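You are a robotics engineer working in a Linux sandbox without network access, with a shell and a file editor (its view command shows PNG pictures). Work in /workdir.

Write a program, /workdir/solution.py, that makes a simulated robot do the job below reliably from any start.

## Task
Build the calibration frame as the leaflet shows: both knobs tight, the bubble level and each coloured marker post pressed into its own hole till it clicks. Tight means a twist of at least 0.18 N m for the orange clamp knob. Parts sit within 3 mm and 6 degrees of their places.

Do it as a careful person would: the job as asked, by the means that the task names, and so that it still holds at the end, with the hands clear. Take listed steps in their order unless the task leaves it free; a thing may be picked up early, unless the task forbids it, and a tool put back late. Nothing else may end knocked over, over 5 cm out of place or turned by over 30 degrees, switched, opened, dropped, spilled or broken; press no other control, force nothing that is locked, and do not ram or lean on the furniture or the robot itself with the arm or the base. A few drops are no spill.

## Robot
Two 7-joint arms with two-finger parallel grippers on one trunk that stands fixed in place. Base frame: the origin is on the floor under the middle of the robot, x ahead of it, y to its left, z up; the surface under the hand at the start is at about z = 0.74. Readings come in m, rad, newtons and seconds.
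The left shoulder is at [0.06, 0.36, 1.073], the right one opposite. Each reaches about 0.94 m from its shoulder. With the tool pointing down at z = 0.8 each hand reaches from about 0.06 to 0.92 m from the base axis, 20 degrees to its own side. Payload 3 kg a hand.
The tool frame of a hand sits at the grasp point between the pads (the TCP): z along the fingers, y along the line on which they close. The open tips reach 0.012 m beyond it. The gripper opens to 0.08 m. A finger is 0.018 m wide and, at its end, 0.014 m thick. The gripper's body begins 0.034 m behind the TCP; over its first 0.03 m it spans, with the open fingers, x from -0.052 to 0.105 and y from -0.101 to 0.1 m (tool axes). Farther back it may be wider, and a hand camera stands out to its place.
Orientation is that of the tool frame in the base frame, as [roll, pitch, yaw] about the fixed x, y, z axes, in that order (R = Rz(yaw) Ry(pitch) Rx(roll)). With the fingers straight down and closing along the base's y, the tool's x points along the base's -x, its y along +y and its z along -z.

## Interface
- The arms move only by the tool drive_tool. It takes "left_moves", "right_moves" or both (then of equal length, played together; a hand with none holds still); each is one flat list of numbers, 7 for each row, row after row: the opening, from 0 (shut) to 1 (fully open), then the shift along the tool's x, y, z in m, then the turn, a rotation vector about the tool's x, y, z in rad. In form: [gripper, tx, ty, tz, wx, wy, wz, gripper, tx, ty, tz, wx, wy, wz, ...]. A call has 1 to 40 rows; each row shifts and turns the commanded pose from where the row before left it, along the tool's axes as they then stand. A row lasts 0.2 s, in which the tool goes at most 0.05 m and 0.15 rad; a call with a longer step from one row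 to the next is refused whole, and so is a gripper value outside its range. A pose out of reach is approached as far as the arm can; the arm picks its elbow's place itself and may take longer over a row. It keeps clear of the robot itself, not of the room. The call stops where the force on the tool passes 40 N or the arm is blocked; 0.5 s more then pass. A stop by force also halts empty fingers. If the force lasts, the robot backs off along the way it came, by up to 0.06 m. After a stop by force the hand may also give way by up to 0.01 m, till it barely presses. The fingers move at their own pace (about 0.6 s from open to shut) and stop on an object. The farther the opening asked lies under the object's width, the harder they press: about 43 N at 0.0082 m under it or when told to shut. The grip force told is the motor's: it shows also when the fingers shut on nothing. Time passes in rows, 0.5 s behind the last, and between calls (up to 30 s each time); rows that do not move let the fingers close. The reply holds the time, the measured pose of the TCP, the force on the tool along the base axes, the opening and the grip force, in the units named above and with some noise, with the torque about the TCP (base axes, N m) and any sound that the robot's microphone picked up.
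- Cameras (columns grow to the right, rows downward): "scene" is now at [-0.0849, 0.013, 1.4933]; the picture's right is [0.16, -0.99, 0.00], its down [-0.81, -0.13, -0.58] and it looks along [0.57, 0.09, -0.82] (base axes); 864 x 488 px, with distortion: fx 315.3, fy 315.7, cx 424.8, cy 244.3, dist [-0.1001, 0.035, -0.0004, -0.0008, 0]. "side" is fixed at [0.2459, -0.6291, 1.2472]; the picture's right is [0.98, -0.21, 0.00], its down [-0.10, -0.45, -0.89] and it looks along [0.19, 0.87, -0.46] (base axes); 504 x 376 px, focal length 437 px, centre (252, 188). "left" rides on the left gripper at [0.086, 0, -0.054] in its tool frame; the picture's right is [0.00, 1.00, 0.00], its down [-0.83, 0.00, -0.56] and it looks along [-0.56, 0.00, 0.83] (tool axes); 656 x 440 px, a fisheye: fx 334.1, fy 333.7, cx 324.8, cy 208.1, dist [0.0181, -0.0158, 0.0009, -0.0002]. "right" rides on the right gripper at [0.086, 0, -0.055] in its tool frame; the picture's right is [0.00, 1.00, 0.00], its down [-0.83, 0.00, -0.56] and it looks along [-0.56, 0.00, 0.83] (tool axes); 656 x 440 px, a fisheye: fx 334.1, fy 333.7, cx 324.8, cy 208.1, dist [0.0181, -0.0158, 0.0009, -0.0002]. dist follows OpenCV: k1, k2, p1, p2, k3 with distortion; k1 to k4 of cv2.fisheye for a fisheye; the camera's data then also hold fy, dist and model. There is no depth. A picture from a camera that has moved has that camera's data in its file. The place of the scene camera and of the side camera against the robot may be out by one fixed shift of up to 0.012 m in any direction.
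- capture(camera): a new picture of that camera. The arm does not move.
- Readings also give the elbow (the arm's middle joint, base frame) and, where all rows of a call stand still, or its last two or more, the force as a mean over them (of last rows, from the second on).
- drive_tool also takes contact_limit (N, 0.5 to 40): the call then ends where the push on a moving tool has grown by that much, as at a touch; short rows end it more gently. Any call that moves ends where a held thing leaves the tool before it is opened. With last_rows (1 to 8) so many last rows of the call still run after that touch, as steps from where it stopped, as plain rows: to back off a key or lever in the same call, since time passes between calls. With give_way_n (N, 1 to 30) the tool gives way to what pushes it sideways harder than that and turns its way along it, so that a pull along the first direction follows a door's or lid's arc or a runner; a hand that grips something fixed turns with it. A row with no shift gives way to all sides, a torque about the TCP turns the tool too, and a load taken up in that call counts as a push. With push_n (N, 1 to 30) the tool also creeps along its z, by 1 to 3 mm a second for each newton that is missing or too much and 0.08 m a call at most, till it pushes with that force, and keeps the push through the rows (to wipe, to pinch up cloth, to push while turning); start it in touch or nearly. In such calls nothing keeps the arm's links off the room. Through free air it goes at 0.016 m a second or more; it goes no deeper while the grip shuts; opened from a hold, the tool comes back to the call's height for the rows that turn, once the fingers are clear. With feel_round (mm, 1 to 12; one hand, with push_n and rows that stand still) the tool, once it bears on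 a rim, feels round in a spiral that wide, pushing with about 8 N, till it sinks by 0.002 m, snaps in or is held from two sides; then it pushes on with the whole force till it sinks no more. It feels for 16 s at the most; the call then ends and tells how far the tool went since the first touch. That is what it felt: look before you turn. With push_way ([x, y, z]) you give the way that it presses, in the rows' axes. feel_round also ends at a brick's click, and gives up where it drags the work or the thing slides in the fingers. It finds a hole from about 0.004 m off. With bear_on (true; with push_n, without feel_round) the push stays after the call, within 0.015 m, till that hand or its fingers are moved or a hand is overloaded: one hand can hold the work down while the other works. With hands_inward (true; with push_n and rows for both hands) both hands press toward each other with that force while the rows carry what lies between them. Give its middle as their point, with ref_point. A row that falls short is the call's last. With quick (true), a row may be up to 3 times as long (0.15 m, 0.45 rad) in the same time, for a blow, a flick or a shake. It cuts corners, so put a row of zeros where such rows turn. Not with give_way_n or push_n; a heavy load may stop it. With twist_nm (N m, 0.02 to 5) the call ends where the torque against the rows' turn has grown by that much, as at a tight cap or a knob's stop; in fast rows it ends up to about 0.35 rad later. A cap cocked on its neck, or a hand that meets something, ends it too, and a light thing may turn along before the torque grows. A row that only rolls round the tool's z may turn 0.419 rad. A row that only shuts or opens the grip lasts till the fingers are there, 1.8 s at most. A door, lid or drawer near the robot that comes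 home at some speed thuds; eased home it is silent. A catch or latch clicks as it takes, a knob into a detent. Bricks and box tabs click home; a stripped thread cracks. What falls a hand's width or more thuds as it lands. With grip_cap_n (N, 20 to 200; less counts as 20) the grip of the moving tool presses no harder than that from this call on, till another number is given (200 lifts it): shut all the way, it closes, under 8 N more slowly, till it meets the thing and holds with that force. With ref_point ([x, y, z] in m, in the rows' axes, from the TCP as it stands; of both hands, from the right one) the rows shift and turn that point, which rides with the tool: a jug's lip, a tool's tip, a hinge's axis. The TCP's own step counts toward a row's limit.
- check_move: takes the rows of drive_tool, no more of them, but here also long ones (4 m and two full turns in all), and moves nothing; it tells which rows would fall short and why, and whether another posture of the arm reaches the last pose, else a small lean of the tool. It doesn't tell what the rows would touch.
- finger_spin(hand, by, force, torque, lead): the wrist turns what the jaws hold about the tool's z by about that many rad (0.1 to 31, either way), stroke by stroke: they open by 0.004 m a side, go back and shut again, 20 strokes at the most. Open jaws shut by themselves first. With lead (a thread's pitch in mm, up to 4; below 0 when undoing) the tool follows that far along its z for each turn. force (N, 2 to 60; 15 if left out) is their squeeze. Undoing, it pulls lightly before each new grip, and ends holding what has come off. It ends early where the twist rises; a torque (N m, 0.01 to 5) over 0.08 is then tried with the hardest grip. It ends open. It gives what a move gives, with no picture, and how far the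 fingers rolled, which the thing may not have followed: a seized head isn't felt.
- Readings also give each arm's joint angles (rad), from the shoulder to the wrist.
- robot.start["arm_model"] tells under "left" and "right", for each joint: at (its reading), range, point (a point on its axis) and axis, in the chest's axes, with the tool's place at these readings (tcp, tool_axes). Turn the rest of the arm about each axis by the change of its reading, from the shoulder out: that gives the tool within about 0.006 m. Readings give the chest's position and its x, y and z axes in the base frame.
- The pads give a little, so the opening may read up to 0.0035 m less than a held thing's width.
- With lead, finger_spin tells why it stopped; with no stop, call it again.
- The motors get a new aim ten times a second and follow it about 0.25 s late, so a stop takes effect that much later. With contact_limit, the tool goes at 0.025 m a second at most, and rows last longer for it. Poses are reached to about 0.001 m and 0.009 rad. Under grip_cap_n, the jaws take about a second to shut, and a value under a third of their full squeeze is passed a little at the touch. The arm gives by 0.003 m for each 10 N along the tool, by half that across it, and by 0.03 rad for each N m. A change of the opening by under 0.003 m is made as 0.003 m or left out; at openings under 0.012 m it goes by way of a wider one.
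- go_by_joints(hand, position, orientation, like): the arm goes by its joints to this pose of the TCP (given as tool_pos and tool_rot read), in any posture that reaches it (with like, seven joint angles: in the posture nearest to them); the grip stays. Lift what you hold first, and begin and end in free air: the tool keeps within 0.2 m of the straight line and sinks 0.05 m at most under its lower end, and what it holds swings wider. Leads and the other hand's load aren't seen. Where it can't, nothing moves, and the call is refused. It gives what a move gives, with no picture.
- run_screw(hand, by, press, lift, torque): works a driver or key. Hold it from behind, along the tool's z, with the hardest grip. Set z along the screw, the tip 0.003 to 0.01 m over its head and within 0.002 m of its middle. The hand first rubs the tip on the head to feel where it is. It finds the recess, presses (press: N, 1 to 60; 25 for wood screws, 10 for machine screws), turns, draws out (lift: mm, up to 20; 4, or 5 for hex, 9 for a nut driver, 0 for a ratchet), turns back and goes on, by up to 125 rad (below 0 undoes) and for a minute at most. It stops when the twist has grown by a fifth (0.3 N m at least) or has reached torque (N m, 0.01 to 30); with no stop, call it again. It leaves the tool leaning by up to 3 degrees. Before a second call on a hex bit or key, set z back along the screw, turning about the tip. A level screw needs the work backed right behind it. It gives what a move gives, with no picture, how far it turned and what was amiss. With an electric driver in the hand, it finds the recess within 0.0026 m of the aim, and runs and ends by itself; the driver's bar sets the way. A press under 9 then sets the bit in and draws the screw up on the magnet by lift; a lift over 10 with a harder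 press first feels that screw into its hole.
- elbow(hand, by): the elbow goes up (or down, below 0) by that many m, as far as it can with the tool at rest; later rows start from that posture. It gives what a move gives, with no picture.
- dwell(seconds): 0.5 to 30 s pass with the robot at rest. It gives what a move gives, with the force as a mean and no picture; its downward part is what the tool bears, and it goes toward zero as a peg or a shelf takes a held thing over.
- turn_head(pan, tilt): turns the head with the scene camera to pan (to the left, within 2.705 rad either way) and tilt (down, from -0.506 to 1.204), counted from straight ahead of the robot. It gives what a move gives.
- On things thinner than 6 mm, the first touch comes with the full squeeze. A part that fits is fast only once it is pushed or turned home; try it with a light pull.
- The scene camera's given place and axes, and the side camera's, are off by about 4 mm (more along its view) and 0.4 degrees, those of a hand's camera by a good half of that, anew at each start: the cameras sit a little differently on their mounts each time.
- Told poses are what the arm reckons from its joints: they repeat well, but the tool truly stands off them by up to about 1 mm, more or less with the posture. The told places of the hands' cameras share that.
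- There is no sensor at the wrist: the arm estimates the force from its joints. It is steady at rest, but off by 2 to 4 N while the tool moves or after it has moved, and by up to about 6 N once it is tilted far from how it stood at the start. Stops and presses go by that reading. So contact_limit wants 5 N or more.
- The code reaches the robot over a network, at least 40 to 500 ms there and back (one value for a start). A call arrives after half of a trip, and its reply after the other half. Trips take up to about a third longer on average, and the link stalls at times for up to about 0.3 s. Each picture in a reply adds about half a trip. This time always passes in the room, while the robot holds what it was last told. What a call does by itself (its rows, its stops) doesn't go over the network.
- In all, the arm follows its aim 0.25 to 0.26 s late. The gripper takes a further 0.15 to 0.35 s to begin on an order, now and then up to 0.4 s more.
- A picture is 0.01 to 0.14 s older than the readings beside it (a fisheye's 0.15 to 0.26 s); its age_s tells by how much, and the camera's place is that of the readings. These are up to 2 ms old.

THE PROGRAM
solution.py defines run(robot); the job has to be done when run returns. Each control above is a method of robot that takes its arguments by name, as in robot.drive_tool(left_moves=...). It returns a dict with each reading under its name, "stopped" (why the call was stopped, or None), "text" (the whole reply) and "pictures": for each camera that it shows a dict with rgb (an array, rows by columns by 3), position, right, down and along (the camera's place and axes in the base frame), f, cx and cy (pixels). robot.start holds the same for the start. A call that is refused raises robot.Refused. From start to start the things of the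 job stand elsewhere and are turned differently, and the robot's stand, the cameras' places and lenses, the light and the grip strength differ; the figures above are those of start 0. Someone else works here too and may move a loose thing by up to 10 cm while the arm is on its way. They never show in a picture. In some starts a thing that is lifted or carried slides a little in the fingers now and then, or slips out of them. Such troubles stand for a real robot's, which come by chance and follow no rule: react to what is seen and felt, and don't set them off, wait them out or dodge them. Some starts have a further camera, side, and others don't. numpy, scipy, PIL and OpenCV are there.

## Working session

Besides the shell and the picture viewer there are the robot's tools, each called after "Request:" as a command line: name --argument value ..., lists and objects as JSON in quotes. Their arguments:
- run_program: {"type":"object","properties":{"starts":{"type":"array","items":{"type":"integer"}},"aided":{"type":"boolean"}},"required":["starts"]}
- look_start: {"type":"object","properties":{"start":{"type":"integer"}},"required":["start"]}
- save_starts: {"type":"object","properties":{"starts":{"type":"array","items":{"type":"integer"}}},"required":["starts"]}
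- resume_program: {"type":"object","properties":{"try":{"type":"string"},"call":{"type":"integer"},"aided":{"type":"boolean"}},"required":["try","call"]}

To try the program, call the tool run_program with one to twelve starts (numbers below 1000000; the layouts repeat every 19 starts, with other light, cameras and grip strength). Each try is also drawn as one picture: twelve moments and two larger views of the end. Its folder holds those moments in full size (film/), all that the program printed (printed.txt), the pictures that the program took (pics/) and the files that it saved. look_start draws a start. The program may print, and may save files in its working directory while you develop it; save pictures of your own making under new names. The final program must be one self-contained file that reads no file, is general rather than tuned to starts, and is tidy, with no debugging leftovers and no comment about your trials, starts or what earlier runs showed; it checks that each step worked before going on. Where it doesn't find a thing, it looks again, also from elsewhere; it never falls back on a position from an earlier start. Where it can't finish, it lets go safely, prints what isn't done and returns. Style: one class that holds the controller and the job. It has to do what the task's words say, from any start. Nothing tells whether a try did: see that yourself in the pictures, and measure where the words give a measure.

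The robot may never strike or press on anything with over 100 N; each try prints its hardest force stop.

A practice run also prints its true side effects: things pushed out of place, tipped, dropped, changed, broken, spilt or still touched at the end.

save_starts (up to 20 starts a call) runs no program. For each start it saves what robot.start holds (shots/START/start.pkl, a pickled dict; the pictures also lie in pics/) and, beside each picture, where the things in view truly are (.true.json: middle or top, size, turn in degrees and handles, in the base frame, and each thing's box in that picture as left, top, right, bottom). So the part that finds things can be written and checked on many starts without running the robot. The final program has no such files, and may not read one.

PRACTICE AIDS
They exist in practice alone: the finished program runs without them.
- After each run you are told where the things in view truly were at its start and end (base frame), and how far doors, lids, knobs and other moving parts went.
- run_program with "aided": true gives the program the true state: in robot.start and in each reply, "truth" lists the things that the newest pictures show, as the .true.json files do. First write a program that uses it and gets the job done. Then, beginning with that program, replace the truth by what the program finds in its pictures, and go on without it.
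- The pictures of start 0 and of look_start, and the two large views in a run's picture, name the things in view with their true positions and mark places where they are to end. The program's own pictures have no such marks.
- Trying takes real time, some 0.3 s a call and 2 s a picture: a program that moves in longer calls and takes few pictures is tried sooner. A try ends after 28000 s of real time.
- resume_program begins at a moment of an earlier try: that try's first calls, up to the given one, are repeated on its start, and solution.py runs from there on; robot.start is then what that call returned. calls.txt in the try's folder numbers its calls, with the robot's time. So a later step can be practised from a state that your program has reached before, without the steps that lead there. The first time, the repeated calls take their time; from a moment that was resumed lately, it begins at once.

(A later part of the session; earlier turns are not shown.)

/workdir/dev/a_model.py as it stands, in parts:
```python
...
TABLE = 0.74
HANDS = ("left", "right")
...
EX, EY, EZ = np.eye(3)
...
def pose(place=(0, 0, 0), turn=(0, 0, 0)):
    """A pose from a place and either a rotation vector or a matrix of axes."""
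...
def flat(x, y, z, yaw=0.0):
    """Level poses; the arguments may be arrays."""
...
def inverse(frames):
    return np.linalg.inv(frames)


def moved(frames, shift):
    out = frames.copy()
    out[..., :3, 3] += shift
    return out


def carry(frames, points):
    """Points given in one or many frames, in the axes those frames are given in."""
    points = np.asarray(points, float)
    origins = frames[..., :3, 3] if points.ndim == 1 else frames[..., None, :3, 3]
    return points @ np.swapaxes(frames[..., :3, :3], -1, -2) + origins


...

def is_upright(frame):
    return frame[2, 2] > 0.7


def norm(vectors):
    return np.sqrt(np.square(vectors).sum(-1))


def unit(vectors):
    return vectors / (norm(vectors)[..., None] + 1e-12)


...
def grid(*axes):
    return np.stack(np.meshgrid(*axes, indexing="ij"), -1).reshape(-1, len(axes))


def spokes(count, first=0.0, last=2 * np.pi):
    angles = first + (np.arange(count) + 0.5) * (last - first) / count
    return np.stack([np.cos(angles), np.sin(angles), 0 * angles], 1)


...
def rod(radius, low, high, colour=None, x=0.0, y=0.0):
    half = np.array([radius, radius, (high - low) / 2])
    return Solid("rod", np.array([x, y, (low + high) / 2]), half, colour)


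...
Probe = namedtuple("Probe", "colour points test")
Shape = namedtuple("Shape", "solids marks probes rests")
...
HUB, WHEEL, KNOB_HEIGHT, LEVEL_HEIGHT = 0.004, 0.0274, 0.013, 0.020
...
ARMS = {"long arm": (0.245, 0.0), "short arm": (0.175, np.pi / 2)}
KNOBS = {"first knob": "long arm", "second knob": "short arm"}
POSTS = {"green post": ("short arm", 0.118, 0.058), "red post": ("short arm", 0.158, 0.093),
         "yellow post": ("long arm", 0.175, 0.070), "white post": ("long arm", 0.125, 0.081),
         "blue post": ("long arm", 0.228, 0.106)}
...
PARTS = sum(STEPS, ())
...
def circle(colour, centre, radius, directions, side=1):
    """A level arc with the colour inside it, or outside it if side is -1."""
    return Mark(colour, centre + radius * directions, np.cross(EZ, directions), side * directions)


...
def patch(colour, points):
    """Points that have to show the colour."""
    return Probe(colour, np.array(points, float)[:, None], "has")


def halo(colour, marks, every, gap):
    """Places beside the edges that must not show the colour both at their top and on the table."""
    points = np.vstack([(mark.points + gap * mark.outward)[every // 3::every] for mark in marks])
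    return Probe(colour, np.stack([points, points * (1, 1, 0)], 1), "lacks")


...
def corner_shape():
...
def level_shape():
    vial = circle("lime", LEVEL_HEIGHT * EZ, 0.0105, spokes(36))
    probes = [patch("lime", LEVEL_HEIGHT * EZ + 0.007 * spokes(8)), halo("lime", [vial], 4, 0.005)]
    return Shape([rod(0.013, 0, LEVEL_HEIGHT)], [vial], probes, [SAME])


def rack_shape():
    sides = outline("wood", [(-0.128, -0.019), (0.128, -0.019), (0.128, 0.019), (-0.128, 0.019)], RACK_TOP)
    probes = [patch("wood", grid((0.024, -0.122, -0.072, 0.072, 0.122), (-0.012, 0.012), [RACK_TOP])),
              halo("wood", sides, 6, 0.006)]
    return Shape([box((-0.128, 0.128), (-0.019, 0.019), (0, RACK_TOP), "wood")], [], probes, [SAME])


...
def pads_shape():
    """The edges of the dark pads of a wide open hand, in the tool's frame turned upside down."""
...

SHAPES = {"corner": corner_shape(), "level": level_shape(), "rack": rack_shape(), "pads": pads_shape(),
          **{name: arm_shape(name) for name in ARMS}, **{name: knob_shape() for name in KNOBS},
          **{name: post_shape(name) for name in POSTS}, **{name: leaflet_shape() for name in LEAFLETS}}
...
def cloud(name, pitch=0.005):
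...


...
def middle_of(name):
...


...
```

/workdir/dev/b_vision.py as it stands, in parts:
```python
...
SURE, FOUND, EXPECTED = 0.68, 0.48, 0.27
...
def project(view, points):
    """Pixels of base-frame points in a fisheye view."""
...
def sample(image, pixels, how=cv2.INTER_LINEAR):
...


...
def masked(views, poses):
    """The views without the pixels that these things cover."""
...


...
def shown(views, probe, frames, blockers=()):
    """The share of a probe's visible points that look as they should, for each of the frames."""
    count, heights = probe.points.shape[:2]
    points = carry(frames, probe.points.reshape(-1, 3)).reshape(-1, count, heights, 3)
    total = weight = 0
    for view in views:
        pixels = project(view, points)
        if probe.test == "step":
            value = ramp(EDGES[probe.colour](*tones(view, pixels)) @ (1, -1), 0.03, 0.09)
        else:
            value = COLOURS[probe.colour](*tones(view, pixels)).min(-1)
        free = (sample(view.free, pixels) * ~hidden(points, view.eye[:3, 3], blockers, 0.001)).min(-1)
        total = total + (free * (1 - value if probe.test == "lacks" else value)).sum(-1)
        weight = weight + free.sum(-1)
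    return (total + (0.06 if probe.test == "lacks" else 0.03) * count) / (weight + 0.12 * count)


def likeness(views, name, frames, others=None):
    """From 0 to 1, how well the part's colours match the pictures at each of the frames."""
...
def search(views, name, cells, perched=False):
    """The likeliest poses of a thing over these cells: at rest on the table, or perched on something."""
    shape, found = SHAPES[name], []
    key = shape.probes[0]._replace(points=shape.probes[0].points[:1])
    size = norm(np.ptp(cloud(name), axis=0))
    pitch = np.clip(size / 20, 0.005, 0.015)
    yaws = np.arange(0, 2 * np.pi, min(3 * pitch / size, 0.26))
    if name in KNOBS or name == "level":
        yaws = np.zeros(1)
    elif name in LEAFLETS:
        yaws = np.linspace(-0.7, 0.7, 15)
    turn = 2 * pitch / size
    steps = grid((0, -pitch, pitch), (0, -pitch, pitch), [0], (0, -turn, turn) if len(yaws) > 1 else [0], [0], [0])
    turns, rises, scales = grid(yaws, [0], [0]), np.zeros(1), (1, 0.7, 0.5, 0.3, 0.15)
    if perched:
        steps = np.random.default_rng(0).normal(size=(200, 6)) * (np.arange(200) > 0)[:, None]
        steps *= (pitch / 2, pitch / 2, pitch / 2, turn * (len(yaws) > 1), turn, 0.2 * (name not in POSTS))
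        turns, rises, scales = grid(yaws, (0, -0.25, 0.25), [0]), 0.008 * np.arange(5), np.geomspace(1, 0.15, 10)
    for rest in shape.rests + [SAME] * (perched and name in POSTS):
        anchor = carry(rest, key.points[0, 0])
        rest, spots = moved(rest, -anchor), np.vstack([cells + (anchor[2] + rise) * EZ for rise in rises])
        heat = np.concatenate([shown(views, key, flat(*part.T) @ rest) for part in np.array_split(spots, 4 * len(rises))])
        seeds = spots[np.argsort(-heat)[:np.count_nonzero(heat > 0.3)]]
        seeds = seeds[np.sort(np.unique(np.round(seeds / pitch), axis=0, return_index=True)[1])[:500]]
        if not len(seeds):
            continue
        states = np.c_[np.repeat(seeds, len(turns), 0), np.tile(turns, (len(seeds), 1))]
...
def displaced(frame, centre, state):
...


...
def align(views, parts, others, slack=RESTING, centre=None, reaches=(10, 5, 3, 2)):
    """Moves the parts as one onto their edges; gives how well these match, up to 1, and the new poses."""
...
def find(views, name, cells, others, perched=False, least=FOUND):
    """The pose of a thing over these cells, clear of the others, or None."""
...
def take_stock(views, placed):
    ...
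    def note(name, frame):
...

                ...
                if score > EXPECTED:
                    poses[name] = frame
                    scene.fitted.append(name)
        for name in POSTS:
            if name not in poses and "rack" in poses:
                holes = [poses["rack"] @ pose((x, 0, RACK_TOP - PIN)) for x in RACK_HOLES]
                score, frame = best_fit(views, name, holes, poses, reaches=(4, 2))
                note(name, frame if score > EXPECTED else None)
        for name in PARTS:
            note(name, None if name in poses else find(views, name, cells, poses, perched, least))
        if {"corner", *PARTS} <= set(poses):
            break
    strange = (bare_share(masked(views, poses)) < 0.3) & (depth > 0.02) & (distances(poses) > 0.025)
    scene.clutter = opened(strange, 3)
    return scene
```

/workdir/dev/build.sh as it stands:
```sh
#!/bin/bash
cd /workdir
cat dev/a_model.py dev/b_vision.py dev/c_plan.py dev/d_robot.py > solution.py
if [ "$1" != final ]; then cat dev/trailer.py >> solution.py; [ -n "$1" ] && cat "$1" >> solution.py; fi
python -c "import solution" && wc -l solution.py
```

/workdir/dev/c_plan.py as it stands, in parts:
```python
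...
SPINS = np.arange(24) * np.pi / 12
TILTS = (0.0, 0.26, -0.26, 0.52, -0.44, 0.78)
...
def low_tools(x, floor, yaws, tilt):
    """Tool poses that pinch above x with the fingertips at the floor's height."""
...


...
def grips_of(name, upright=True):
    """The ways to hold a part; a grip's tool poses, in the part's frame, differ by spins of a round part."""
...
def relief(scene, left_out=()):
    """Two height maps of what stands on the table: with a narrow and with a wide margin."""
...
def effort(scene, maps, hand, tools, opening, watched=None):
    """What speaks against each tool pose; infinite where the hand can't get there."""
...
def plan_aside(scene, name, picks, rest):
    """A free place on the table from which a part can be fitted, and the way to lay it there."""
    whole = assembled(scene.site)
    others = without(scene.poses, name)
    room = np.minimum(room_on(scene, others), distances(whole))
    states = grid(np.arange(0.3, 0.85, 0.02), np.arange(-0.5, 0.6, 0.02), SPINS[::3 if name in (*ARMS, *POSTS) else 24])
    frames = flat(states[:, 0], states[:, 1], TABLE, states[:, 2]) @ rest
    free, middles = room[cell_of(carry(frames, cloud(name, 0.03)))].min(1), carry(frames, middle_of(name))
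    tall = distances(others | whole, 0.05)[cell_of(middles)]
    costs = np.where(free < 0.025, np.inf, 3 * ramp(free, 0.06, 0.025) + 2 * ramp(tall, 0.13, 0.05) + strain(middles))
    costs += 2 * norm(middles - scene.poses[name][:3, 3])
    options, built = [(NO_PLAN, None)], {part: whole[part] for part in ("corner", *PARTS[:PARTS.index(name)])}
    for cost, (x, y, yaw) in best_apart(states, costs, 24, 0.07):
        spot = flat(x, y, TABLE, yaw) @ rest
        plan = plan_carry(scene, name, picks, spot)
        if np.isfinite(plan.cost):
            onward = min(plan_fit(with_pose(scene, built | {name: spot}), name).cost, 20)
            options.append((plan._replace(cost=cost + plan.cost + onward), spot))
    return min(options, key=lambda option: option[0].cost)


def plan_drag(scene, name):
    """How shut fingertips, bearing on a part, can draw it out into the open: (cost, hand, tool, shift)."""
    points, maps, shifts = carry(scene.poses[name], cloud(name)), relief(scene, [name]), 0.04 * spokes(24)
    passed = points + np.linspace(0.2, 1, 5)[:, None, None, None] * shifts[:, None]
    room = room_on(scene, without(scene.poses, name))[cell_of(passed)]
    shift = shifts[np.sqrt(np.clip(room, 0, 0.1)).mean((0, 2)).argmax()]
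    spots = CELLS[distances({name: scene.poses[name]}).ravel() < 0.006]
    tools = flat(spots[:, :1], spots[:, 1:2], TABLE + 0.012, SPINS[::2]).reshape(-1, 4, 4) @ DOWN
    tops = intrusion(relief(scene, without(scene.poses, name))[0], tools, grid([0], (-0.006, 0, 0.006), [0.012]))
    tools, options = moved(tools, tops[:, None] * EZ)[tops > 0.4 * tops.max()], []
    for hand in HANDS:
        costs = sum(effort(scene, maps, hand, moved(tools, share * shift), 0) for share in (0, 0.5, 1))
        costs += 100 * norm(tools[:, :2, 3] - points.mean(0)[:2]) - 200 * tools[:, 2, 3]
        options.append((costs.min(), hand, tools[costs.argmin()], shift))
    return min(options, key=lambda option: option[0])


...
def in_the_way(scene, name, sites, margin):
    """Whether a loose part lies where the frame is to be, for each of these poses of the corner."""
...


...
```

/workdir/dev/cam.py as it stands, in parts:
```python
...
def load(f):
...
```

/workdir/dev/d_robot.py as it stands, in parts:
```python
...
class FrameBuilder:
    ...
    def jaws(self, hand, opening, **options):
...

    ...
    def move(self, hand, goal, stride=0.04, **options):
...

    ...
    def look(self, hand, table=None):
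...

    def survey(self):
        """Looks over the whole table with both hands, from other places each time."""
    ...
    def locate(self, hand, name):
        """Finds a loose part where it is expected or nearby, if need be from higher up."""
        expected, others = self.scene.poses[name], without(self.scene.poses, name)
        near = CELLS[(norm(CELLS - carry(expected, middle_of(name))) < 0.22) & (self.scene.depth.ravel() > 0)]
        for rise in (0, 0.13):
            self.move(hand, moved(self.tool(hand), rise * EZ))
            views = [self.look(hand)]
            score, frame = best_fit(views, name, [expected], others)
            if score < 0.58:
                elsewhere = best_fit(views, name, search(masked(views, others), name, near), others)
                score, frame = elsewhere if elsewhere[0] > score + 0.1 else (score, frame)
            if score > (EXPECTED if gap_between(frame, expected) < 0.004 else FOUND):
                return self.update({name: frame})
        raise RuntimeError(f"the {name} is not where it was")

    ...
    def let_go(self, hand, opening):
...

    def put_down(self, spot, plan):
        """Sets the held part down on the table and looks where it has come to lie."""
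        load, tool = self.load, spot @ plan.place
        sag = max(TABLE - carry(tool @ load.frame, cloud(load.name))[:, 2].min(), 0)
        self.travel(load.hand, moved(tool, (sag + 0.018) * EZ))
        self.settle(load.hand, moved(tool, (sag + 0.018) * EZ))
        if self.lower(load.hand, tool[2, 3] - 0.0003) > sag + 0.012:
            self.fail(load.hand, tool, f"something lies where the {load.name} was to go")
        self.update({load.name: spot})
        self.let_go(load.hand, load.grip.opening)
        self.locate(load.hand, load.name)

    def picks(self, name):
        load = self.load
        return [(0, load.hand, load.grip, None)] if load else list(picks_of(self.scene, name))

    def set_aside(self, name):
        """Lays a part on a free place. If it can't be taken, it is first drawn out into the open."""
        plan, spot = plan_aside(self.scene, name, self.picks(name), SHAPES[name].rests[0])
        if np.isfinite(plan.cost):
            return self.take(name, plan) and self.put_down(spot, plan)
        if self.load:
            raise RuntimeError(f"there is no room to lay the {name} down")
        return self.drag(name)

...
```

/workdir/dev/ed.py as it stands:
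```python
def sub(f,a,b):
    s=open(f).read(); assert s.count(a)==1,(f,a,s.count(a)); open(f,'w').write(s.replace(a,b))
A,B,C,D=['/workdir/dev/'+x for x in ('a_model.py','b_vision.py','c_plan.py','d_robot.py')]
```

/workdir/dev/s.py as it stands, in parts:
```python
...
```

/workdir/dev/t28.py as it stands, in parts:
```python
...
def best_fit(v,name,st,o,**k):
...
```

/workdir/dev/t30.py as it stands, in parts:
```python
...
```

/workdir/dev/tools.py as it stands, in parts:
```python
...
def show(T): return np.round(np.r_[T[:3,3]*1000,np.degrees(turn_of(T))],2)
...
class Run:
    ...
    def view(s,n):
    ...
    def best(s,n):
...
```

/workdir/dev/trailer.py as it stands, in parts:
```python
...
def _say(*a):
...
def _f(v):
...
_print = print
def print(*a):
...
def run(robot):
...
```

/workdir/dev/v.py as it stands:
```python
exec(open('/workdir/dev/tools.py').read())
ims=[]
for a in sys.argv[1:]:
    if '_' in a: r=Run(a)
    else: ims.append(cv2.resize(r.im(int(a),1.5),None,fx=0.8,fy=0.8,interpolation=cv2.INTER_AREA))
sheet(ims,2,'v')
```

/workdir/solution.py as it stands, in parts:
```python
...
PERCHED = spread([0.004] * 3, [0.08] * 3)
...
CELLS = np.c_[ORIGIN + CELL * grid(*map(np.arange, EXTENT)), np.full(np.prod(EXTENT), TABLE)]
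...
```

```bash
cd /workdir; grep -n -B12 -A6 "level slipped" runs/041_start102/log.txt | cut -c1-200; python dev/s.py 041_start102 372 377 | cut -c1-250;  python dev/t29.py | grep -E "level|knob"; H=30 python dev/t30.py 041_start102 -10 0.513 -0.103 && echo ok
```

```text
88-321 782s free_hands()
89-324 786s survey()
90-361 855s take(level,plan(2.0 right right w0.026))
91-      fit p41 level 0.03 [0.2, 0.2, 0.0] [0.0, -0.0, -0.0]
92-      fit p41 level 0.03 [-0.2, 1.6, 0.0] [-0.0, -0.0, -0.0]
93-      fit p41 level 0.03 [-0.2, 1.6, 0.0] [-0.0, -0.0, -0.0]
94-      fit p41 level 0.03 [-0.2, 1.6, 0.0] [-0.0, -0.0, -0.0]
95-      fit p42 level 0.87 [0.3, -0.1, 0.0] [-0.0, -0.0, -0.0]
96-371   lower(right,0.7653,0.0050,[-0.0, 0.0, 1.0]) -> -0.0006  z=24.7 F=[-1.5, -1.1, 2.1] o=40.0 g=0.1
97-373  close_on(right,<[527.0, -291.8, 765.3] y-120 t0>,.) -> None  z=24.6 F=[-0.3, -0.2, 2.2] o=24.8 g=29.4
98-374 904s fit_held(level)
99-   ! 376 ['heard: thud', 'stopped in row 13 (right hand): the held thing left the tool']
100:##### 376 Setback: the level slipped out of the fingers.
101-376 908s free_hands()
102-379 913s survey()
103-##### 416 Setback: the level is not to be seen.
104-416 980s free_hands()
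105-418 1000s survey()
106-##### 454 Setback: the level is not to be seen.
372 drive r rows 1 sum [ 1.  0. -0.] [-0. -0.  0.] -> [ 527. -292.  765.] z [ 0. -0. -1.] x [-0.5  -0.87  0.  ] F [-1.3, -1.0, 2.5] o 0.04  
373 drive r rows 1 sum [0. 0. 0.] [0. 0. 0.] -> [ 527. -292.  765.] z [ 0.    0.01 -1.  ] x [-0.5  -0.87 -0.01] F [-0.3, -0.2, 2.2] o 0.0248  
374 drive r rows 4 sum [ -0.   0. -15.] [0. 0. 0.] -> [ 526. -292.  779.] z [ 0.    0.01 -1.  ] x [-0.5  -0.87 -0.01] F [-0.8, 1.0, 0.8] o 0.0248  
375 drive r rows 3 sum [ -0.   0. -55.] [-0. -0.  0.] -> [ 526. -292.  834.] z [ 0.    0.01 -1.  ] x [-0.5  -0.87 -0.01] F [1.1, -0.9, 2.3] o 0.0248  
376 drive r rows 23 sum [-442.   58.   29.] [  0.   0. -29.] -> [564. -48. 824.] z [-0.01 -0.   -1.  ] x [-0.25 -0.97  0.  ] F [-0.1, 1.4, 1.6] o 0.0 stopped in row 13 (right hand): the held thing left the tool; the comm 
377 drive l rows 1 sum [0. 0. 0.] [0. 0. 0.] -> [ 301.  550. 1100.] z [ 0.  0. -1.] x [-1.  0.  0.] F [-0.9, 1.0, -1.8] o 0.0799  
037_start26 1321 level z=35 rows 10 at [0.48 0.16] [(0, (0.48, 0.16, 0.75))]
041_start102 376 level z=84 rows 23 at [ 0.56 -0.05] []
ok
```

View /workdir/pics/v.png

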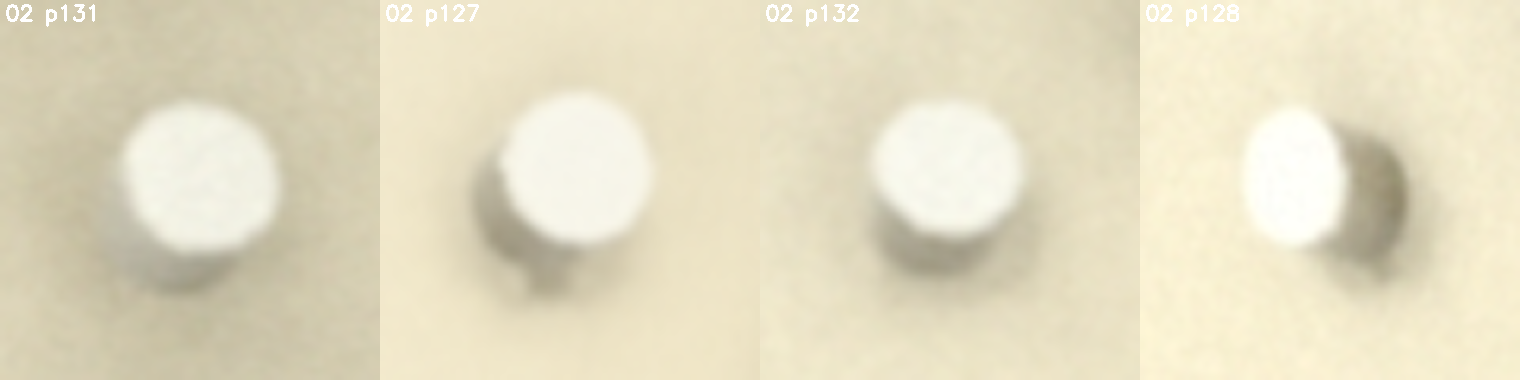

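```bash
cd /workdir; grep -n -B16 "did not shut" runs/041_start102/log.txt runs/041_start106/log.txt | cut -c1-200
```

```text
runs/041_start102/log.txt-71-      fit p26 corner+long a+short  0.72 [0.7, 0.7, 0.3] [-0.0, -0.0, -0.3]
runs/041_start102/log.txt-72-      fit p26 first  0.83 [-0.4, 0.3, -2.7] [-0.0, -0.0, -0.0]
runs/041_start102/log.txt-73-      fit p27 corner+long a+short  0.75 [0.4, -0.7, -0.4] [-0.1, -0.1, -0.1]
runs/041_start102/log.txt-74-248   lower(left,0.7810,0.0050,[-0.0009, -0.0015, 1.0]) -> -0.0006  z=40.4 F=[-0.7, 1.2, 0.3] o=41.4 g=0.0
runs/041_start102/log.txt-75-249  close_on(left,<[653.6, 185.7, 781.0] y149 t0>,.) -> None  z=40.6 F=[-0.4, -0.3, 0.0] o=26.6 g=29.9
runs/041_start102/log.txt-76-  tw 1 1 1
runs/041_start102/log.txt-77-301 746s  confirm(second knob,left)
runs/041_start102/log.txt-78-      fit p28 corner+long a+short  0.74 [1.2, 0.1, -0.4] [-0.0, -0.1, -0.5]
runs/041_start102/log.txt-79-      fit p28 second 0.82 [0.1, 0.8, -4.6] [0.0, 0.0, 0.0]
runs/041_start102/log.txt-80-308 757s take(level,plan(2.0 right right w0.026))
runs/041_start102/log.txt-81-      fit p29 level 0.19 [0.6, -0.1, 0.0] [0.0, -0.0, -0.0]
runs/041_start102/log.txt-82-      fit p29 level 0.11 [1.5, 1.2, 0.0] [0.0, -0.0, 0.0]
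runs/041_start102/log.txt-83-      fit p29 level 0.11 [1.5, 1.2, 0.0] [0.0, -0.0, 0.0]
runs/041_start102/log.txt-84-      fit p29 level 0.11 [1.5, 1.2, 0.0] [0.0, -0.0, 0.0]
runs/041_start102/log.txt-85-      fit p30 level 0.87 [0.4, -0.1, -0.0] [-0.0, 0.0, 0.0]
runs/041_start102/log.txt-86-319   lower(right,0.7652,0.0050,[0.0, -0.0, 1.0]) -> 0.0003  z=25.5 F=[0.3, -1.7, 1.1] o=41.8 g=0.0
runs/041_start102/log.txt:87:##### 321 Setback: the right jaws did not shut on the part as planned.
--
runs/041_start106/log.txt-33-      fit p17 short  0.69 [0.5, 0.2, -0.1] [-0.0, 0.1, -0.1]
runs/041_start106/log.txt-34-115   lower(left,0.7677,0.0050,[0.0, -0.0001, 1.0]) -> 0.0003  z=28.0 F=[-0.7, 0.5, 1.5] o=39.9 g=0.1
runs/041_start106/log.txt-35-116  close_on(left,<[801.9, 279.8, 767.7] y-170 t0>,.) -> None  z=27.6 F=[-0.7, 0.2, 1.3] o=25.8 g=27.8
runs/041_start106/log.txt-36-117 220s fit_held(short arm)
runs/041_start106/log.txt-37-      held p18 short arm 0.92 [0.2, 1.6, 0.1] [0.0, -0.1, 0.1]
runs/041_start106/log.txt-38-121  measure_load(.) -> 0.0016 
runs/041_start106/log.txt-39-      fit p18 corner+long a 0.81 [-0.1, -0.6, 0.0] [-0.0, 0.0, -0.0]
runs/041_start106/log.txt-40-127  lower(left,0.7668) -> 0.0226  z=49.4 F=[-2.1, 0.7, 0.0] o=25.8 g=27.9
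runs/041_start106/log.txt-41-   ! 128 ['the left tool went since the first touch: [-0.0005, 0.0002, -0.0086]', 'stopped in row 10 (left hand): it sank and bears again, or is held from two sides']
runs/041_start106/log.txt-42-129  lower(left,0.7668) -> 0.0006  z=27.4 F=[-1.6, 1.3, 1.4] o=25.8 g=27.7
runs/041_start106/log.txt-43-131 246s  confirm(short arm,left)
runs/041_start106/log.txt-44-      fit p19 corner+long a+short  0.87 [-0.1, -0.1, 0.0] [0.0, 0.0, -0.0]
runs/041_start106/log.txt-45-      fit p19 short  0.74 [-0.0, 0.0, -0.0] [0.0, 0.0, -0.0]
runs/041_start106/log.txt-46-133 247s take(first knob,plan(0.2 left left w0.0274))
runs/041_start106/log.txt-47-      fit p20 first  0.87 [0.4, 0.0, -0.0] [0.0, 0.0, 0.0]
runs/041_start106/log.txt-48-141   lower(left,0.7542,0.0050,[0.0, 0.0, 1.0]) -> 0.0005  z=14.7 F=[-1.1, 1.8, 2.2] o=39.5 g=0.1
runs/041_start106/log.txt:49:##### 143 Setback: the left jaws did not shut on the part as planned.
```

```bash
cd /workdir; python dev/s.py 041_start102 317 324 | cut -c1-250; python dev/s.py 041_start106 139 145 | cut -c1-250; sed -n 49,56p runs/041_start106/log.txt | cut -c1-200; python dev/v.py 041_start102 29 30 041_start106 20 31 && echo ok
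```

```text
317 drive r rows 7 sum [ -1.   0. 130.] [-0. -0.  0.] -> [ 439. -257.  815.] z [-0. -0. -1.] x [-0.5  -0.86  0.  ] F [-2.6, -0.8, 1.7] o 0.0418  
318 drive r rows 1 sum [ 0.  1. -0.] [ 0. -0. -0.] -> [ 438. -257.  815.] z [-0. -0. -1.] x [-0.5  -0.86  0.  ] F [-2.2, -1.1, 2.2] o 0.0418  
319 drive r rows 10 sum [-0. -0. 50.] [0. 0. 0.] -> [ 438. -256.  766.] z [-0. -0. -1.] x [-0.5  -0.86  0.  ] F [0.3, -1.7, 1.1] o 0.0418  
320 drive r rows 1 sum [ 0. -0. -0.] [ 0. -0. -0.] -> [ 437. -257.  766.] z [ 0.  0. -1.] x [-0.5  -0.87 -0.  ] F [-0.2, -0.4, 0.2] o 0.0418  
321 drive r rows 1 sum [0. 0. 0.] [0. 0. 0.] -> [ 437. -257.  766.] z [ 0.  0. -1.] x [-0.5  -0.87 -0.  ] F [-0.2, -0.3, 0.2] o 0.0  
322 drive l rows 1 sum [0. 0. 0.] [0. 0. 0.] -> [ 300.  550. 1100.] z [-0.01  0.   -1.  ] x [-1.   -0.    0.01] F [-1.5, 1.1, -0.9] o 0.0799  
323 drive r rows 1 sum [0. 0. 0.] [0. 0. 0.] -> [ 437. -257.  766.] z [ 0.  0. -1.] x [-0.5  -0.87 -0.  ] F [-0.1, -0.3, 0.2] o 0.0331  
324 drive r rows 5 sum [ -0.   0. -40.] [0. 0. 0.] -> [ 437. -257.  805.] z [ 0.  0. -1.] x [-0.5  -0.87 -0.  ] F [0.4, 0.2, -1.2] o 0.0331  
139 drive l rows 1 sum [ 0. -0. -0.] [ 0.  0. -0.] -> [677. -46. 804.] z [ 0.  0. -1.] x [-0.26  0.97  0.  ] F [-2.6, 0.5, 1.6] o 0.0395  
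140 drive l rows 1 sum [-0.  1. -0.] [ 0.  0. -0.] -> [678. -46. 804.] z [-0.01  0.   -1.  ] x [-0.27  0.96  0.  ] F [-3.3, 0.3, 1.5] o 0.0395  
141 drive l rows 10 sum [-0.  0. 50.] [0. 0. 0.] -> [677. -46. 755.] z [-0.01  0.   -1.  ] x [-0.27  0.96  0.  ] F [-1.1, 1.8, 2.2] o 0.0395  
142 drive l rows 1 sum [ 0.  0. -0.] [-0. -0.  0.] -> [677. -46. 754.] z [ 0. -0. -1.] x [-0.26  0.97 -0.  ] F [-1.3, 1.9, 2.0] o 0.0395  
143 drive l rows 1 sum [0. 0. 0.] [0. 0. 0.] -> [677. -46. 754.] z [ 0.  0. -1.] x [-0.26  0.97  0.  ] F [-1.3, 1.9, 2.0] o 0.0  
144 drive l rows 1 sum [0. 0. 0.] [0. 0. 0.] -> [677. -46. 754.] z [ 0.  0. -1.] x [-0.26  0.97  0.  ] F [-1.3, 1.9, 1.9] o 0.0331  
145 drive l rows 5 sum [  0.   0. -40.] [0. 0. 0.] -> [678. -45. 795.] z [ 0.  0. -1.] x [-0.26  0.97  0.  ] F [-1.3, 0.3, 1.1] o 0.0331  
##### 143 Setback: the left jaws did not shut on the part as planned.
143 262s free_hands()
146 267s survey()
183 333s take(first knob,plan(0.0 left left w0.0274))
      fit p31 first  0.87 [-0.2, 0.7, -0.0] [0.0, 0.0, 0.0]
191   lower(left,0.7541,0.0050,[0.0, 0.0, 1.0]) -> -0.0001  z=14.0 F=[-0.9, 0.9, 1.6] o=41.0 g=0.0
192  close_on(left,<[623.1, 2.7, 754.1] y150 t0>,.) -> None  z=14.0 F=[-0.9, 0.9, 1.7] o=26.6 g=27.7
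193 375s fit_held(first knob)
ok
```

```bash
cd /workdir; python dev/t29.py | cut -c1-170; cat dev/m_chaos.py; cat dev/t28.py; ls runs | grep -c -E "^0(3[0-9]|41)"
```

```text
021_start0 435 long arm  ? [Errno 2] No such file or dire
021_start0 547 long arm  ? [Errno 2] No such file or dire
023_start7 50 corner z=42 rows 20 at [0.62 0.11] [(0, (0.61, 0.15, 0.76))]
023_start7 146 short arm z=42 rows 4 at [0.61 0.26] [(0, (0.63, 0.26, 0.75))]
023_start9 51 corner z=83 rows 5 at [0.68 0.04] [(0, (0.7, 0.01, 0.76))]
023_start9 147 short arm z=80 rows 13 at [0.66 0.17] []
026_start0 49 corner z=43 rows 17 at [0.48 0.05] [(0, (0.49, 0.1, 0.76))]
026_start11 75 corner z=43 rows 4 at [0.72 0.16] [(0, (0.75, 0.13, 0.76))]
026_start11 126 corner z=42 rows 4 at [0.72 0.16] [(0, (0.76, 0.12, 0.76))]
026_start5 70 long arm z=80 rows 2 at [0.56 0.39] [(0, (0.51, 0.4, 0.75))]
026_start6 472 green post z=76 rows 14 at [ 0.72 -0.04] [(87, (0.7, -0.08, 0.75))]
026_start6 690 yellow post z=78 rows 13 at [ 0.7  -0.05] [(88, (0.69, -0.06, 0.75))]
026_start7 96 short arm z=65 rows 2 at [0.61 0.26] [(0, (0.62, 0.26, 0.75))]
026_start9 69 long arm z=85 rows 14 at [0.68 0.1 ] [(0, (0.67, 0.14, 0.75))]
033_start13 73 long arm z=81 rows 2 at [0.75 0.42] [(90, (0.69, 0.41, 0.75))]
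033_start15 352 green post z=136 rows 8 at [0.42 0.07] [(87, (0.44, -0.08, 0.75))]
036_start17 48 corner z=45 rows 4 at [ 0.57 -0.11] [(0, (0.54, -0.06, 0.76))]
036_start17 100 corner z=43 rows 4 at [ 0.56 -0.1 ] [(0, (0.54, -0.05, 0.76))]
036_start17 150 corner z=42 rows 4 at [ 0.56 -0.09] [(0, (0.54, -0.05, 0.76))]
036_start24 50 corner z=43 rows 12 at [0.66 0.21] [(0, (0.65, 0.18, 0.76))]
036_start25 147 short arm z=83 rows 15 at [0.61 0.24] [(0, (0.65, 0.24, 0.75))]
036_start25 198 short arm z=42 rows 4 at [0.67 0.25] [(0, (0.64, 0.24, 0.75))]
036_start25 274 short arm z=72 rows 15 at [0.6  0.31] [(0, (0.6, 0.32, 0.75))]
036_start25 663 green post z=32 rows 9 at [0.79 0.03] [(87, (0.82, 0.05, 0.75))]
037_start24 49 corner z=46 rows 12 at [0.55 0.16] [(0, (0.51, 0.19, 0.76))]
037_start26 1321 level z=35 rows 10 at [0.48 0.16] [(0, (0.48, 0.16, 0.75))]
038_start27 356 corner z=46 rows 1 at [0.48 0.31] [(0, (0.52, 0.29, 0.76))]
040_start22 97 short arm z=47 rows 11 at [0.65 0.33] [(180, (0.62, 0.35, 0.75))]
041_start101 102 short arm z=83 rows 3 at [0.62 0.23] []
041_start101 465 green post z=32 rows 10 at [ 0.74 -0.  ] []
041_start101 1396 yellow post z=96 rows 25 at [ 0.67 -0.01] []
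041_start102 376 level z=84 rows 23 at [ 0.56 -0.05] []
041_start103 414 green post z=122 rows 13 at [0.61 0.01] []
58
SETBACKS = 25
def _main(b, chances=dict(corner=0.3, arm=0.6, knob=0.7, level=1.0, post=0.35)):
    rng = np.random.default_rng(int(b.reading['left_tool_pos'][0] * 1e4 + b.reading['right_tool_pos'][1] * 1e7) % 2 ** 31)
    todo = {n: int(rng.integers(1, 16)) for n in ("corner", *PARTS) if rng.random() < chances[n.split()[-1]]}
    old = b.play
    def play(hand, rows, **options):
        load = b.load
        if load and load.hand == hand and load.name in todo and b.height(hand) > TABLE + 0.028 and np.abs(np.array(rows)[:, 1:]).max() > 0.006:
            k = todo[load.name]
            if len(rows) > k or options:
                k = 0 if options else k
                del todo[load.name]
                wide = load.grip.width + 0.016
                rows = list(rows[:k]) + [(wide, *r[1:]) for r in rows[k:k + 3] if not options] + [(wide, *STILL)] * 3 + [(0, *STILL)]
                try: return old(hand, rows)
                finally: _say("CHAOS", load.name, "z", round(b.height(hand) - TABLE, 3))
            todo[load.name] = k - len(rows)
        return old(hand, rows, **options)
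    b.play = play
    survey = b.survey; last = []
    def checked():
        marks = [l.split(" ", 2)[2] for l in _L if l.startswith("#####")][-3:]
        if len(marks) == 3 and len(set(marks)) == 1 and "slipped" not in marks[0]: raise KeyError("stuck: " + marks[0])
        survey()
        _say("   truth", [(t["name"][:9], t["centre"], t["tilt"]) for t in _truth[0] if t["tilt"] > 4 and not ("post" in t["name"] and 85 < t["tilt"] < 91) and "leaflet" not in t["name"]])
    b.survey = checked
    try: b.run()
    except KeyError as e: _print(e)
# offline survey: TAG firstpic(neg = from the end) nplaced ...
exec(open('/workdir/dev/tools.py').read())
import time
args=sys.argv[1:]; ims=[]
_bf=best_fit; sc_={}
def best_fit(v,name,st,o,**k):
    s,f=_bf(v,name,st,o,**k); sc_.setdefault(name,[]).append(round(float(s),2)); return s,f
for tag,n,m in zip(args[::3],args[1::3],args[2::3]):
    r=Run(tag); n=int(n)%len(r.pics); vs=[r.view(k) for k in range(n,n+10)]; sc_.clear()
    if n==0:
        for v in vs: v.eye=v.eye@r.fixes[HANDS[v.k]]
    t=time.time(); sc=take_stock(vs,set(PARTS[:int(m)])); print(tag,sc.fitted,'missing',[p for p in ('corner','rack',*PARTS) if p not in sc.poses],'%.0fs'%(time.time()-t))
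    print('   ',{k[:7]:v for k,v in sc_.items()})
    truth={(t['name'],tuple(t['centre'])):t for v in vs for t in v.truth}
    for name,T in sc.poses.items():
        if name in PARTS or name=='corner':
            lo,hi=cloud(name).min(0),cloud(name).max(0); c=carry(T,(lo+hi)/2)
            t=min(truth.values(),key=lambda t:norm(np.array(t['centre'])-c)); e=1000*(c-t['centre']); tilt=np.degrees(np.arccos(T[2,2]))
            dy=np.degrees(wrap(yaw_of(T)-np.radians(t['yaw'])))*(name in ARMS)
            if norm(e)>4 or abs(tilt-t['tilt'])>2 or (4<tilt<84) or abs(dy)>3: print('     ',name,t['name'],e.round(1),round(tilt,1),t['tilt'],round(dy))
    ims+=[cv2.resize(draw(v,list(sc.poses.items()),1.5),None,fx=0.66,fy=0.66,interpolation=cv2.INTER_AREA) for v in (vs[1],vs[3])]
sheet(ims,2,'v')
39
```

```bash
cd /workdir; python - <<'E'
exec(open('/workdir/dev/ed.py').read())
sub(A,'''def rack_shape():''','''def fallen_level_shape():
    """On its back or side, the level shows mostly its white housing."""
    rim = circle("", LEVEL_HEIGHT * EZ, 0.013, spokes(8))
    probes = [patch("grey", 0.003 * EZ + 0.006 * spokes(8)), halo("grey", [rim], 1, 0.008)]
    rests = [pose(LEVEL_HEIGHT * EZ, np.pi * EY), pose(0.013 * EZ, np.pi / 2 * EY)]
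    return Shape([rod(0.013, 0, LEVEL_HEIGHT, "grey")], level_shape().marks, probes, rests)


def rack_shape():''')
sub(A,'''SHAPES = {"corner": corner_shape(), "level": level_shape(), "rack": rack_shape(), "pads": pads_shape(),
''','''SHAPES = {"corner": corner_shape(), "level": level_shape(), "fallen level": fallen_level_shape(),
          "rack": rack_shape(), "pads": pads_shape(),
''')
sub(B,'''        if {"corner", *PARTS} <= set(poses):''','''        if "level" not in poses and least < SURE:
            note("level", find(views, "fallen level", cells, poses, perched))
        if {"corner", *PARTS} <= set(poses):''')
sub(C,'''SPINS[::3 if name in (*ARMS, *POSTS) else 24])''','''yaws)''')
sub(C,'''    states = grid(np.arange(0.3, 0.85, 0.02), np.arange(-0.5, 0.6, 0.02), yaws)''','''    yaws = SPINS[::3 if name in ARMS or rest[2, 2] < 0.99 else 24]
    states = grid(np.arange(0.3, 0.85, 0.02), np.arange(-0.5, 0.6, 0.02), yaws)''')
sub(C,'''def plan_drag(scene, name):''','''def plan_righting(scene):
    """How to lay the fallen level down tilted as far as a hand can lean, so that it tips onto its next face."""
    frame, maps, options = scene.poses["level"], relief(scene, ["level"]), []
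    centre, level = carry(frame, middle_of("level")), grips_of("level")[0]
    headings = np.arctan2(frame[1, 2], frame[0, 2]) + SPINS[::2 if lean_of(frame) > 3 else 12]
    for hand, tilt in product(HANDS, TILTS):
        tools = moved(low_tools(0, 0.0025, headings, tilt), (*centre[:2], max(centre[2] - 0.013, TABLE)))
        costs = effort(scene, maps, hand, tools, level.opening, centre)
        for (tool, cost), last in product(zip(tools, costs), (min(TILTS), max(TILTS))):
            turn = np.clip(last - tilt, -lean_of(frame), lean_of(frame)) * tool[:3, 1]
            tipped = displaced(frame, centre, np.r_[0 * EZ, turn])
            options.append((cost + 8 * lean_of(tipped), hand, inverse(frame) @ tool, tipped))
    cost, hand, pick, tipped = min(options, key=lambda option: option[0])
    rest = moved(tipped, -np.r_[centre[:2], carry(tipped, cloud("level"))[:, 2].min()])
    grip = level._replace(tools=flat(0, 0, 0, SPINS) @ pick, fits=False, upright=is_upright(rest))
    return plan_aside(scene, "level", [(cost, hand, grip, pick)], rest)


def plan_drag(scene, name):''')
sub(A,'''def is_upright(frame):''','''def lean_of(frame):
    return np.arccos(np.clip(frame[2, 2], -1, 1))


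def is_upright(frame):''')
sub(D,'''        for rise in (0, 0.13):
            self.move(hand, moved(self.tool(hand), rise * EZ))
            views = [self.look(hand)]
            score, frame = best_fit(views, name, [expected], others)
            if score < 0.58:
                elsewhere = best_fit(views, name, search(masked(views, others), name, near), others)
''','''        shape = "fallen level" if name == "level" and not is_upright(expected) else name
        for rise in (0, 0.13):
            self.move(hand, moved(self.tool(hand), rise * EZ))
            views = [self.look(hand)]
            score, frame = best_fit(views, shape, [expected], others)
            if score < 0.58:
                elsewhere = best_fit(views, shape, search(masked(views, others), shape, near), others)
''')
sub(D,'''        self.let_go(load.hand, load.grip.opening)
        self.locate(load.hand, load.name)

    def picks(self, name):''','''        self.let_go(load.hand, load.grip.opening)
        if load.name == "level" and lean_of(spot) > 0.1:
            return self.survey()
        return self.locate(load.hand, load.name)

    def picks(self, name):''')
sub(D,'''        plan, spot = plan_aside(self.scene, name, self.picks(name), SHAPES[name].rests[0])
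        if np.isfinite(plan.cost):
            return self.take''','''        if name == "level" and not self.load and not is_upright(self.scene.poses[name]):
            plan, spot = plan_righting(self.scene)
        else:
            plan, spot = plan_aside(self.scene, name, self.picks(name), SHAPES[name].rests[0])
        if np.isfinite(plan.cost):
            return self.take''')
sub(D,'''        for name in PARTS:
            if name not in scene.fitted and in_the_way(''','''        if not is_upright(scene.poses["level"]):
            return self.set_aside("level")
        for name in PARTS:
            if name not in scene.fitted and in_the_way(''')
E
sed -i 's/for t in v.truth}/for t in v.truth or []}/; s/if name in PARTS or name==.corner.:/if truth and (name in PARTS or name=="corner"):/' dev/t28.py
cat >> dev/t28.py <<'E'
print('level',show(sc.poses['level']) if 'level' in sc.poses else None)
E
python dev/t28.py 041_start102 -10 4; grep -n "survey" runs/037_start18/log.txt | head -20; grep -n "CHAOS level" runs/037*/log.txt
```

```text
041_start102 ['long arm', 'short arm', 'first knob', 'second knob'] missing [] 23s
    {'leaflet': [0.86], 'other l': [0.65], 'rack': [0.86], 'corner': [0.78, 0.3, 0.26, 0.78, 0.08, 0.06], 'long ar': [0.75, 0.04, 0.09, 0.75, 0.75], 'short a': [0.7, 0.31, 0.27, 0.7, 0.7], 'first k': [0.97], 'second ': [0.97], 'green p': [0.0, 0.9], 'red pos': [0.7], 'yellow ': [0.01, 0.64, 0.07, 0.64], 'white p': [0.46], 'blue po': [0.77], 'level': [0.09, 0.03], 'fallen ': [0.91]}
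level [ 513.82 -101.55  759.97  -11.4  -179.64    0.  ]
1:0 0s survey()
11:53 127s survey()
24:106 247s survey()
46:183 400s survey()
83:286 601s survey()
108:377 794s survey()
137:584 1371s survey()
141:623 1462s survey()
145:662 1550s survey()
runs/037_start17/log.txt:128:CHAOS level z 0.068
runs/037_start18/log.txt:134:CHAOS level z 0.054
runs/037_start19/log.txt:110:CHAOS level z 0.072
runs/037_start26/log.txt:130:CHAOS level z 0.095
```

```bash
cd /workdir; sed -n 128,140p runs/037_start26/log.txt | cut -c1-200; python dev/t28.py 037_start18 -10 4; python - <<'E'
exec(open('/workdir/dev/tools.py').read())
S=pickle.load(open('/workdir/runs/037_start26/states.pkl','rb'))
print(sum(1 for x in S if x[0]<=551 and x[1]=='dwell'))
E
```

```text
547  close_on(right,<[436.3, -257.2, 765.5] y-120 t0>,.) -> None  z=24.3 F=[-0.2, -1.1, 0.1] o=24.6 g=37.0
548 1209s fit_held(level)
CHAOS level z 0.095
##### 551 Setback: the level slipped out of the fingers.
551 1216s free_hands()
554 1220s survey()
   truth [('bubble le', [0.606, 0.105, 0.769], 60)]
##### 591 Setback: the level is not to be seen.
591 1284s free_hands()
593 1306s survey()
   truth [('bubble le', [0.606, 0.105, 0.769], 60)]
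##### 630 Setback: the level is not to be seen.
630 1365s free_hands()
037_start18 ['long arm', 'short arm', 'first knob', 'second knob'] missing [] 31s
    {'leaflet': [0.95], 'other l': [0.81], 'rack': [0.89], 'corner': [0.23, 0.29, 0.35, 0.63, 0.64], 'long ar': [0.0, 0.0, 0.0, 0.81, 0.81, 0.81], 'short a': [0.0, 0.0, 0.0, 0.9, 0.9, 0.9], 'first k': [0.97], 'second ': [0.98], 'green p': [0.0, 0.83], 'red pos': [0.87], 'yellow ': [0.02, 0.77], 'white p': [0.63], 'blue po': [0.9], 'level': [0.33, 0.24], 'fallen ': [0.94]}
level [ 442.24 -280.77  759.98  178.99   19.02   -0.01]
76
```

```bash
cd /workdir; python dev/t28.py 037_start26 76 4; H=40 python dev/t30.py 037_start26 76 0.606 0.105; cat > dev/m_lev.py <<'E'
def _main(b):
    b.placed = set(PARTS[:4]); b.tight = list(KNOBS)
    for h in HANDS: b.jaws(h, 0.05)
    old = b.advance
    def advance():
        if "level" in b.scene.fitted: raise KeyError("done")
        _say("   level", _f(b.scene.poses.get("level")), b.scene.poses["level"][2, 2] if "level" in b.scene.poses else "")
        old()
    b.advance = advance
    try: b.run()
    except KeyError as e: _print(e)
SETBACKS = 5
E
dev/build.sh dev/m_lev.py
```

```text
037_start26 ['long arm', 'short arm', 'first knob', 'second knob'] missing ['level'] 39s
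    {'leaflet': [0.95], 'other l': [0.84], 'rack': [0.89], 'corner': [0.33, 0.69, 0.33, 0.7, 0.64], 'long ar': [0.0, 0.86, 0.03, 0.86, 0.86, 0.86], 'short a': [0.0, 0.89, 0.0, 0.89, 0.89, 0.89], 'first k': [0.98], 'second ': [0.97], 'green p': [0.0, 0.92], 'red pos': [0.87], 'yellow ': [0.02, 0.86], 'white p': [0.67], 'blue po': [0.86], 'level': [0.15, 0.0, 0.25, 0.25], 'fallen ': [0.31, 0.17, 0.17]}
level None
1988 solution.py
```

View /workdir/pics/v.png

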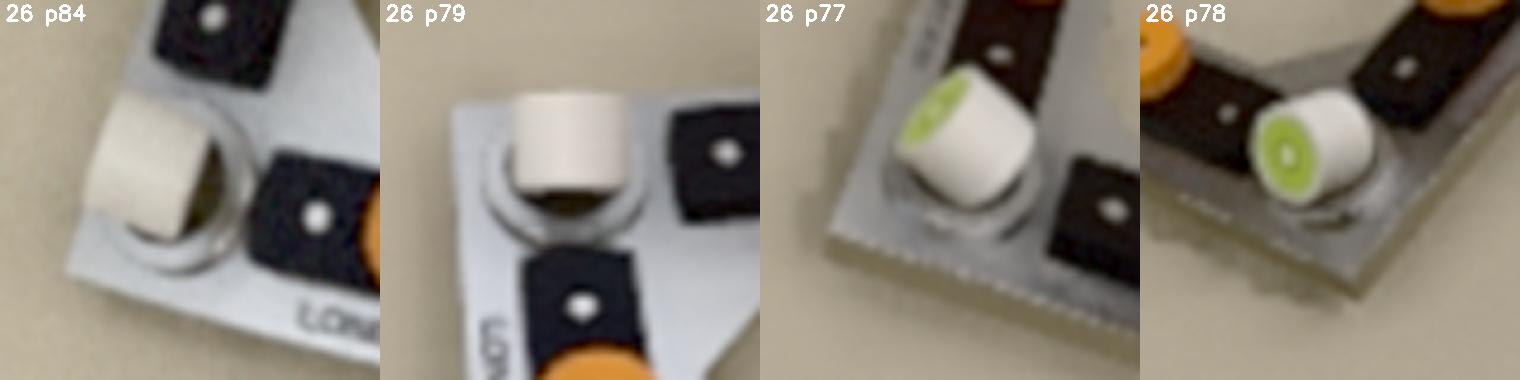

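```bash
cd /workdir; python - <<'E'
exec(open('/workdir/dev/ed.py').read())
sub(B,'''    if name in KNOBS or name == "level":
        yaws''','''    if name in KNOBS or name == "level" and not perched:
        yaws''')
sub(B,'''        turns, rises, scales = grid(yaws, (0, -0.25, 0.25), [0]), 0.008 * np.arange(5), np.geomspace(1, 0.15, 10)
''','''        turns = grid(yaws, (0, 0.5, 1.0) if name == "level" else (0, -0.25, 0.25), [0])
        rises, scales = 0.008 * np.arange(5), np.geomspace(1, 0.15, 10)
''')
sub(B,'''        total = total + (free * (1 - value if''','''        if probe.test == "faces":
            free *= (unit(view.eye[:3, 3] - frames[:, :3, 3]) * frames[:, :3, 2]).sum(1, keepdims=True) > 0.2
        total = total + (free * (1 - value if''')
sub(A,'''    probes = [patch("lime", LEVEL_HEIGHT * EZ + 0.007 * spokes(8)), halo("lime", [vial], 4, 0.005)]
''','''    face = Probe("lime", (LEVEL_HEIGHT * EZ + 0.007 * spokes(8))[:, None], "faces")
    probes = [face, halo("lime", [vial], 4, 0.005)]
''')
E
python dev/t28.py 037_start26 76 4;  python dev/t28.py 037_start18 -10 4
```

```text
037_start26 ['long arm', 'short arm', 'first knob', 'second knob'] missing ['level'] 39s
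    {'leaflet': [0.95], 'other l': [0.84], 'rack': [0.89], 'corner': [0.33, 0.69, 0.33, 0.7, 0.64], 'long ar': [0.0, 0.86, 0.03, 0.86, 0.86, 0.86], 'short a': [0.0, 0.89, 0.0, 0.89, 0.89, 0.89], 'first k': [0.98], 'second ': [0.97], 'green p': [0.0, 0.92], 'red pos': [0.87], 'yellow ': [0.02, 0.86], 'white p': [0.67], 'blue po': [0.86], 'level': [0.15, 0.0, 0.25, 0.25], 'fallen ': [0.31, 0.17, 0.17]}
level None
037_start18 ['long arm', 'short arm', 'first knob', 'second knob'] missing [] 30s
    {'leaflet': [0.95], 'other l': [0.81], 'rack': [0.89], 'corner': [0.23, 0.29, 0.35, 0.63, 0.64], 'long ar': [0.0, 0.0, 0.0, 0.81, 0.81, 0.81], 'short a': [0.0, 0.0, 0.0, 0.9, 0.9, 0.9], 'first k': [0.97], 'second ': [0.98], 'green p': [0.0, 0.83], 'red pos': [0.87], 'yellow ': [0.02, 0.77], 'white p': [0.63], 'blue po': [0.9], 'level': [0.33, 0.24], 'fallen ': [0.94]}
level [ 442.24 -280.77  759.98  178.99   19.02   -0.01]
```

```bash
cd /workdir; cat > dev/t38.py <<'E'
exec(open('/workdir/dev/tools.py').read())
r=Run('037_start26'); vs=[r.view(k) for k in range(76,86)]; poses=r.scene['poses']
c=np.array([0.606,0.105,0.769]); best=[]
for yaw in SPINS:
    F=flat(*c,yaw)@pose(turn=1.05*EY)@pose(-0.01*EZ)
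    best.append((likeness(vs,'level',F[None],poses)[0],yaw,F))
s,yaw,F=max(best,key=lambda e:e[0]); print(s,yaw)
s,G=best_fit(vs,'level',[F],poses,slack=PERCHED); print(s,show(G),[shown(vs,p,G[None])[0] for p in SHAPES['level'].probes])
print(align(vs,{'level':F},poses,PERCHED)[0], best_fit(vs,'fallen level',[F],poses,slack=PERCHED)[0])
k=SHAPES['level'].probes[0]
for v in vs: print(round(float(shown([v],k._replace(test='has'),G[None])[0]),2), round(float(unit(v.eye[:3,3]-G[:3,3])@G[:3,2]),2), float(sample(v.free,project(v,G[None,None,:3,3]))[0,0]))
cells=CELLS[norm(CELLS-c)<0.3]
for f in search(vs,'level',cells,True): print(show(f),likeness(vs,'level',f[None],poses))
E
python dev/t38.py
```

```text
0.9449601 0.5235987755982988
0.9449601173400879 [598.6  101.21 764.26 -21.12  55.38  30.79] [np.float32(0.9575472), np.float32(0.9926108)]
1.0 0.7382064530088858
0.25 0.26 0.0
0.92 0.33 1.0
0.92 0.67 1.0
0.03 -0.02 1.0
0.03 -0.15 1.0
0.03 -0.46 1.0
0.03 -0.35 1.0
0.25 -0.22 0.0
0.03 -0.01 1.0
0.03 -0.26 1.0
[558.49   7.71 736.3   57.77 -65.58 111.64] [0.6975]
[569.54 -28.17 751.66 -48.37 -82.48 -47.56] [0.6814]
[577.74  -6.5  744.69  19.49 -77.92  28.17] [0.5863]
```

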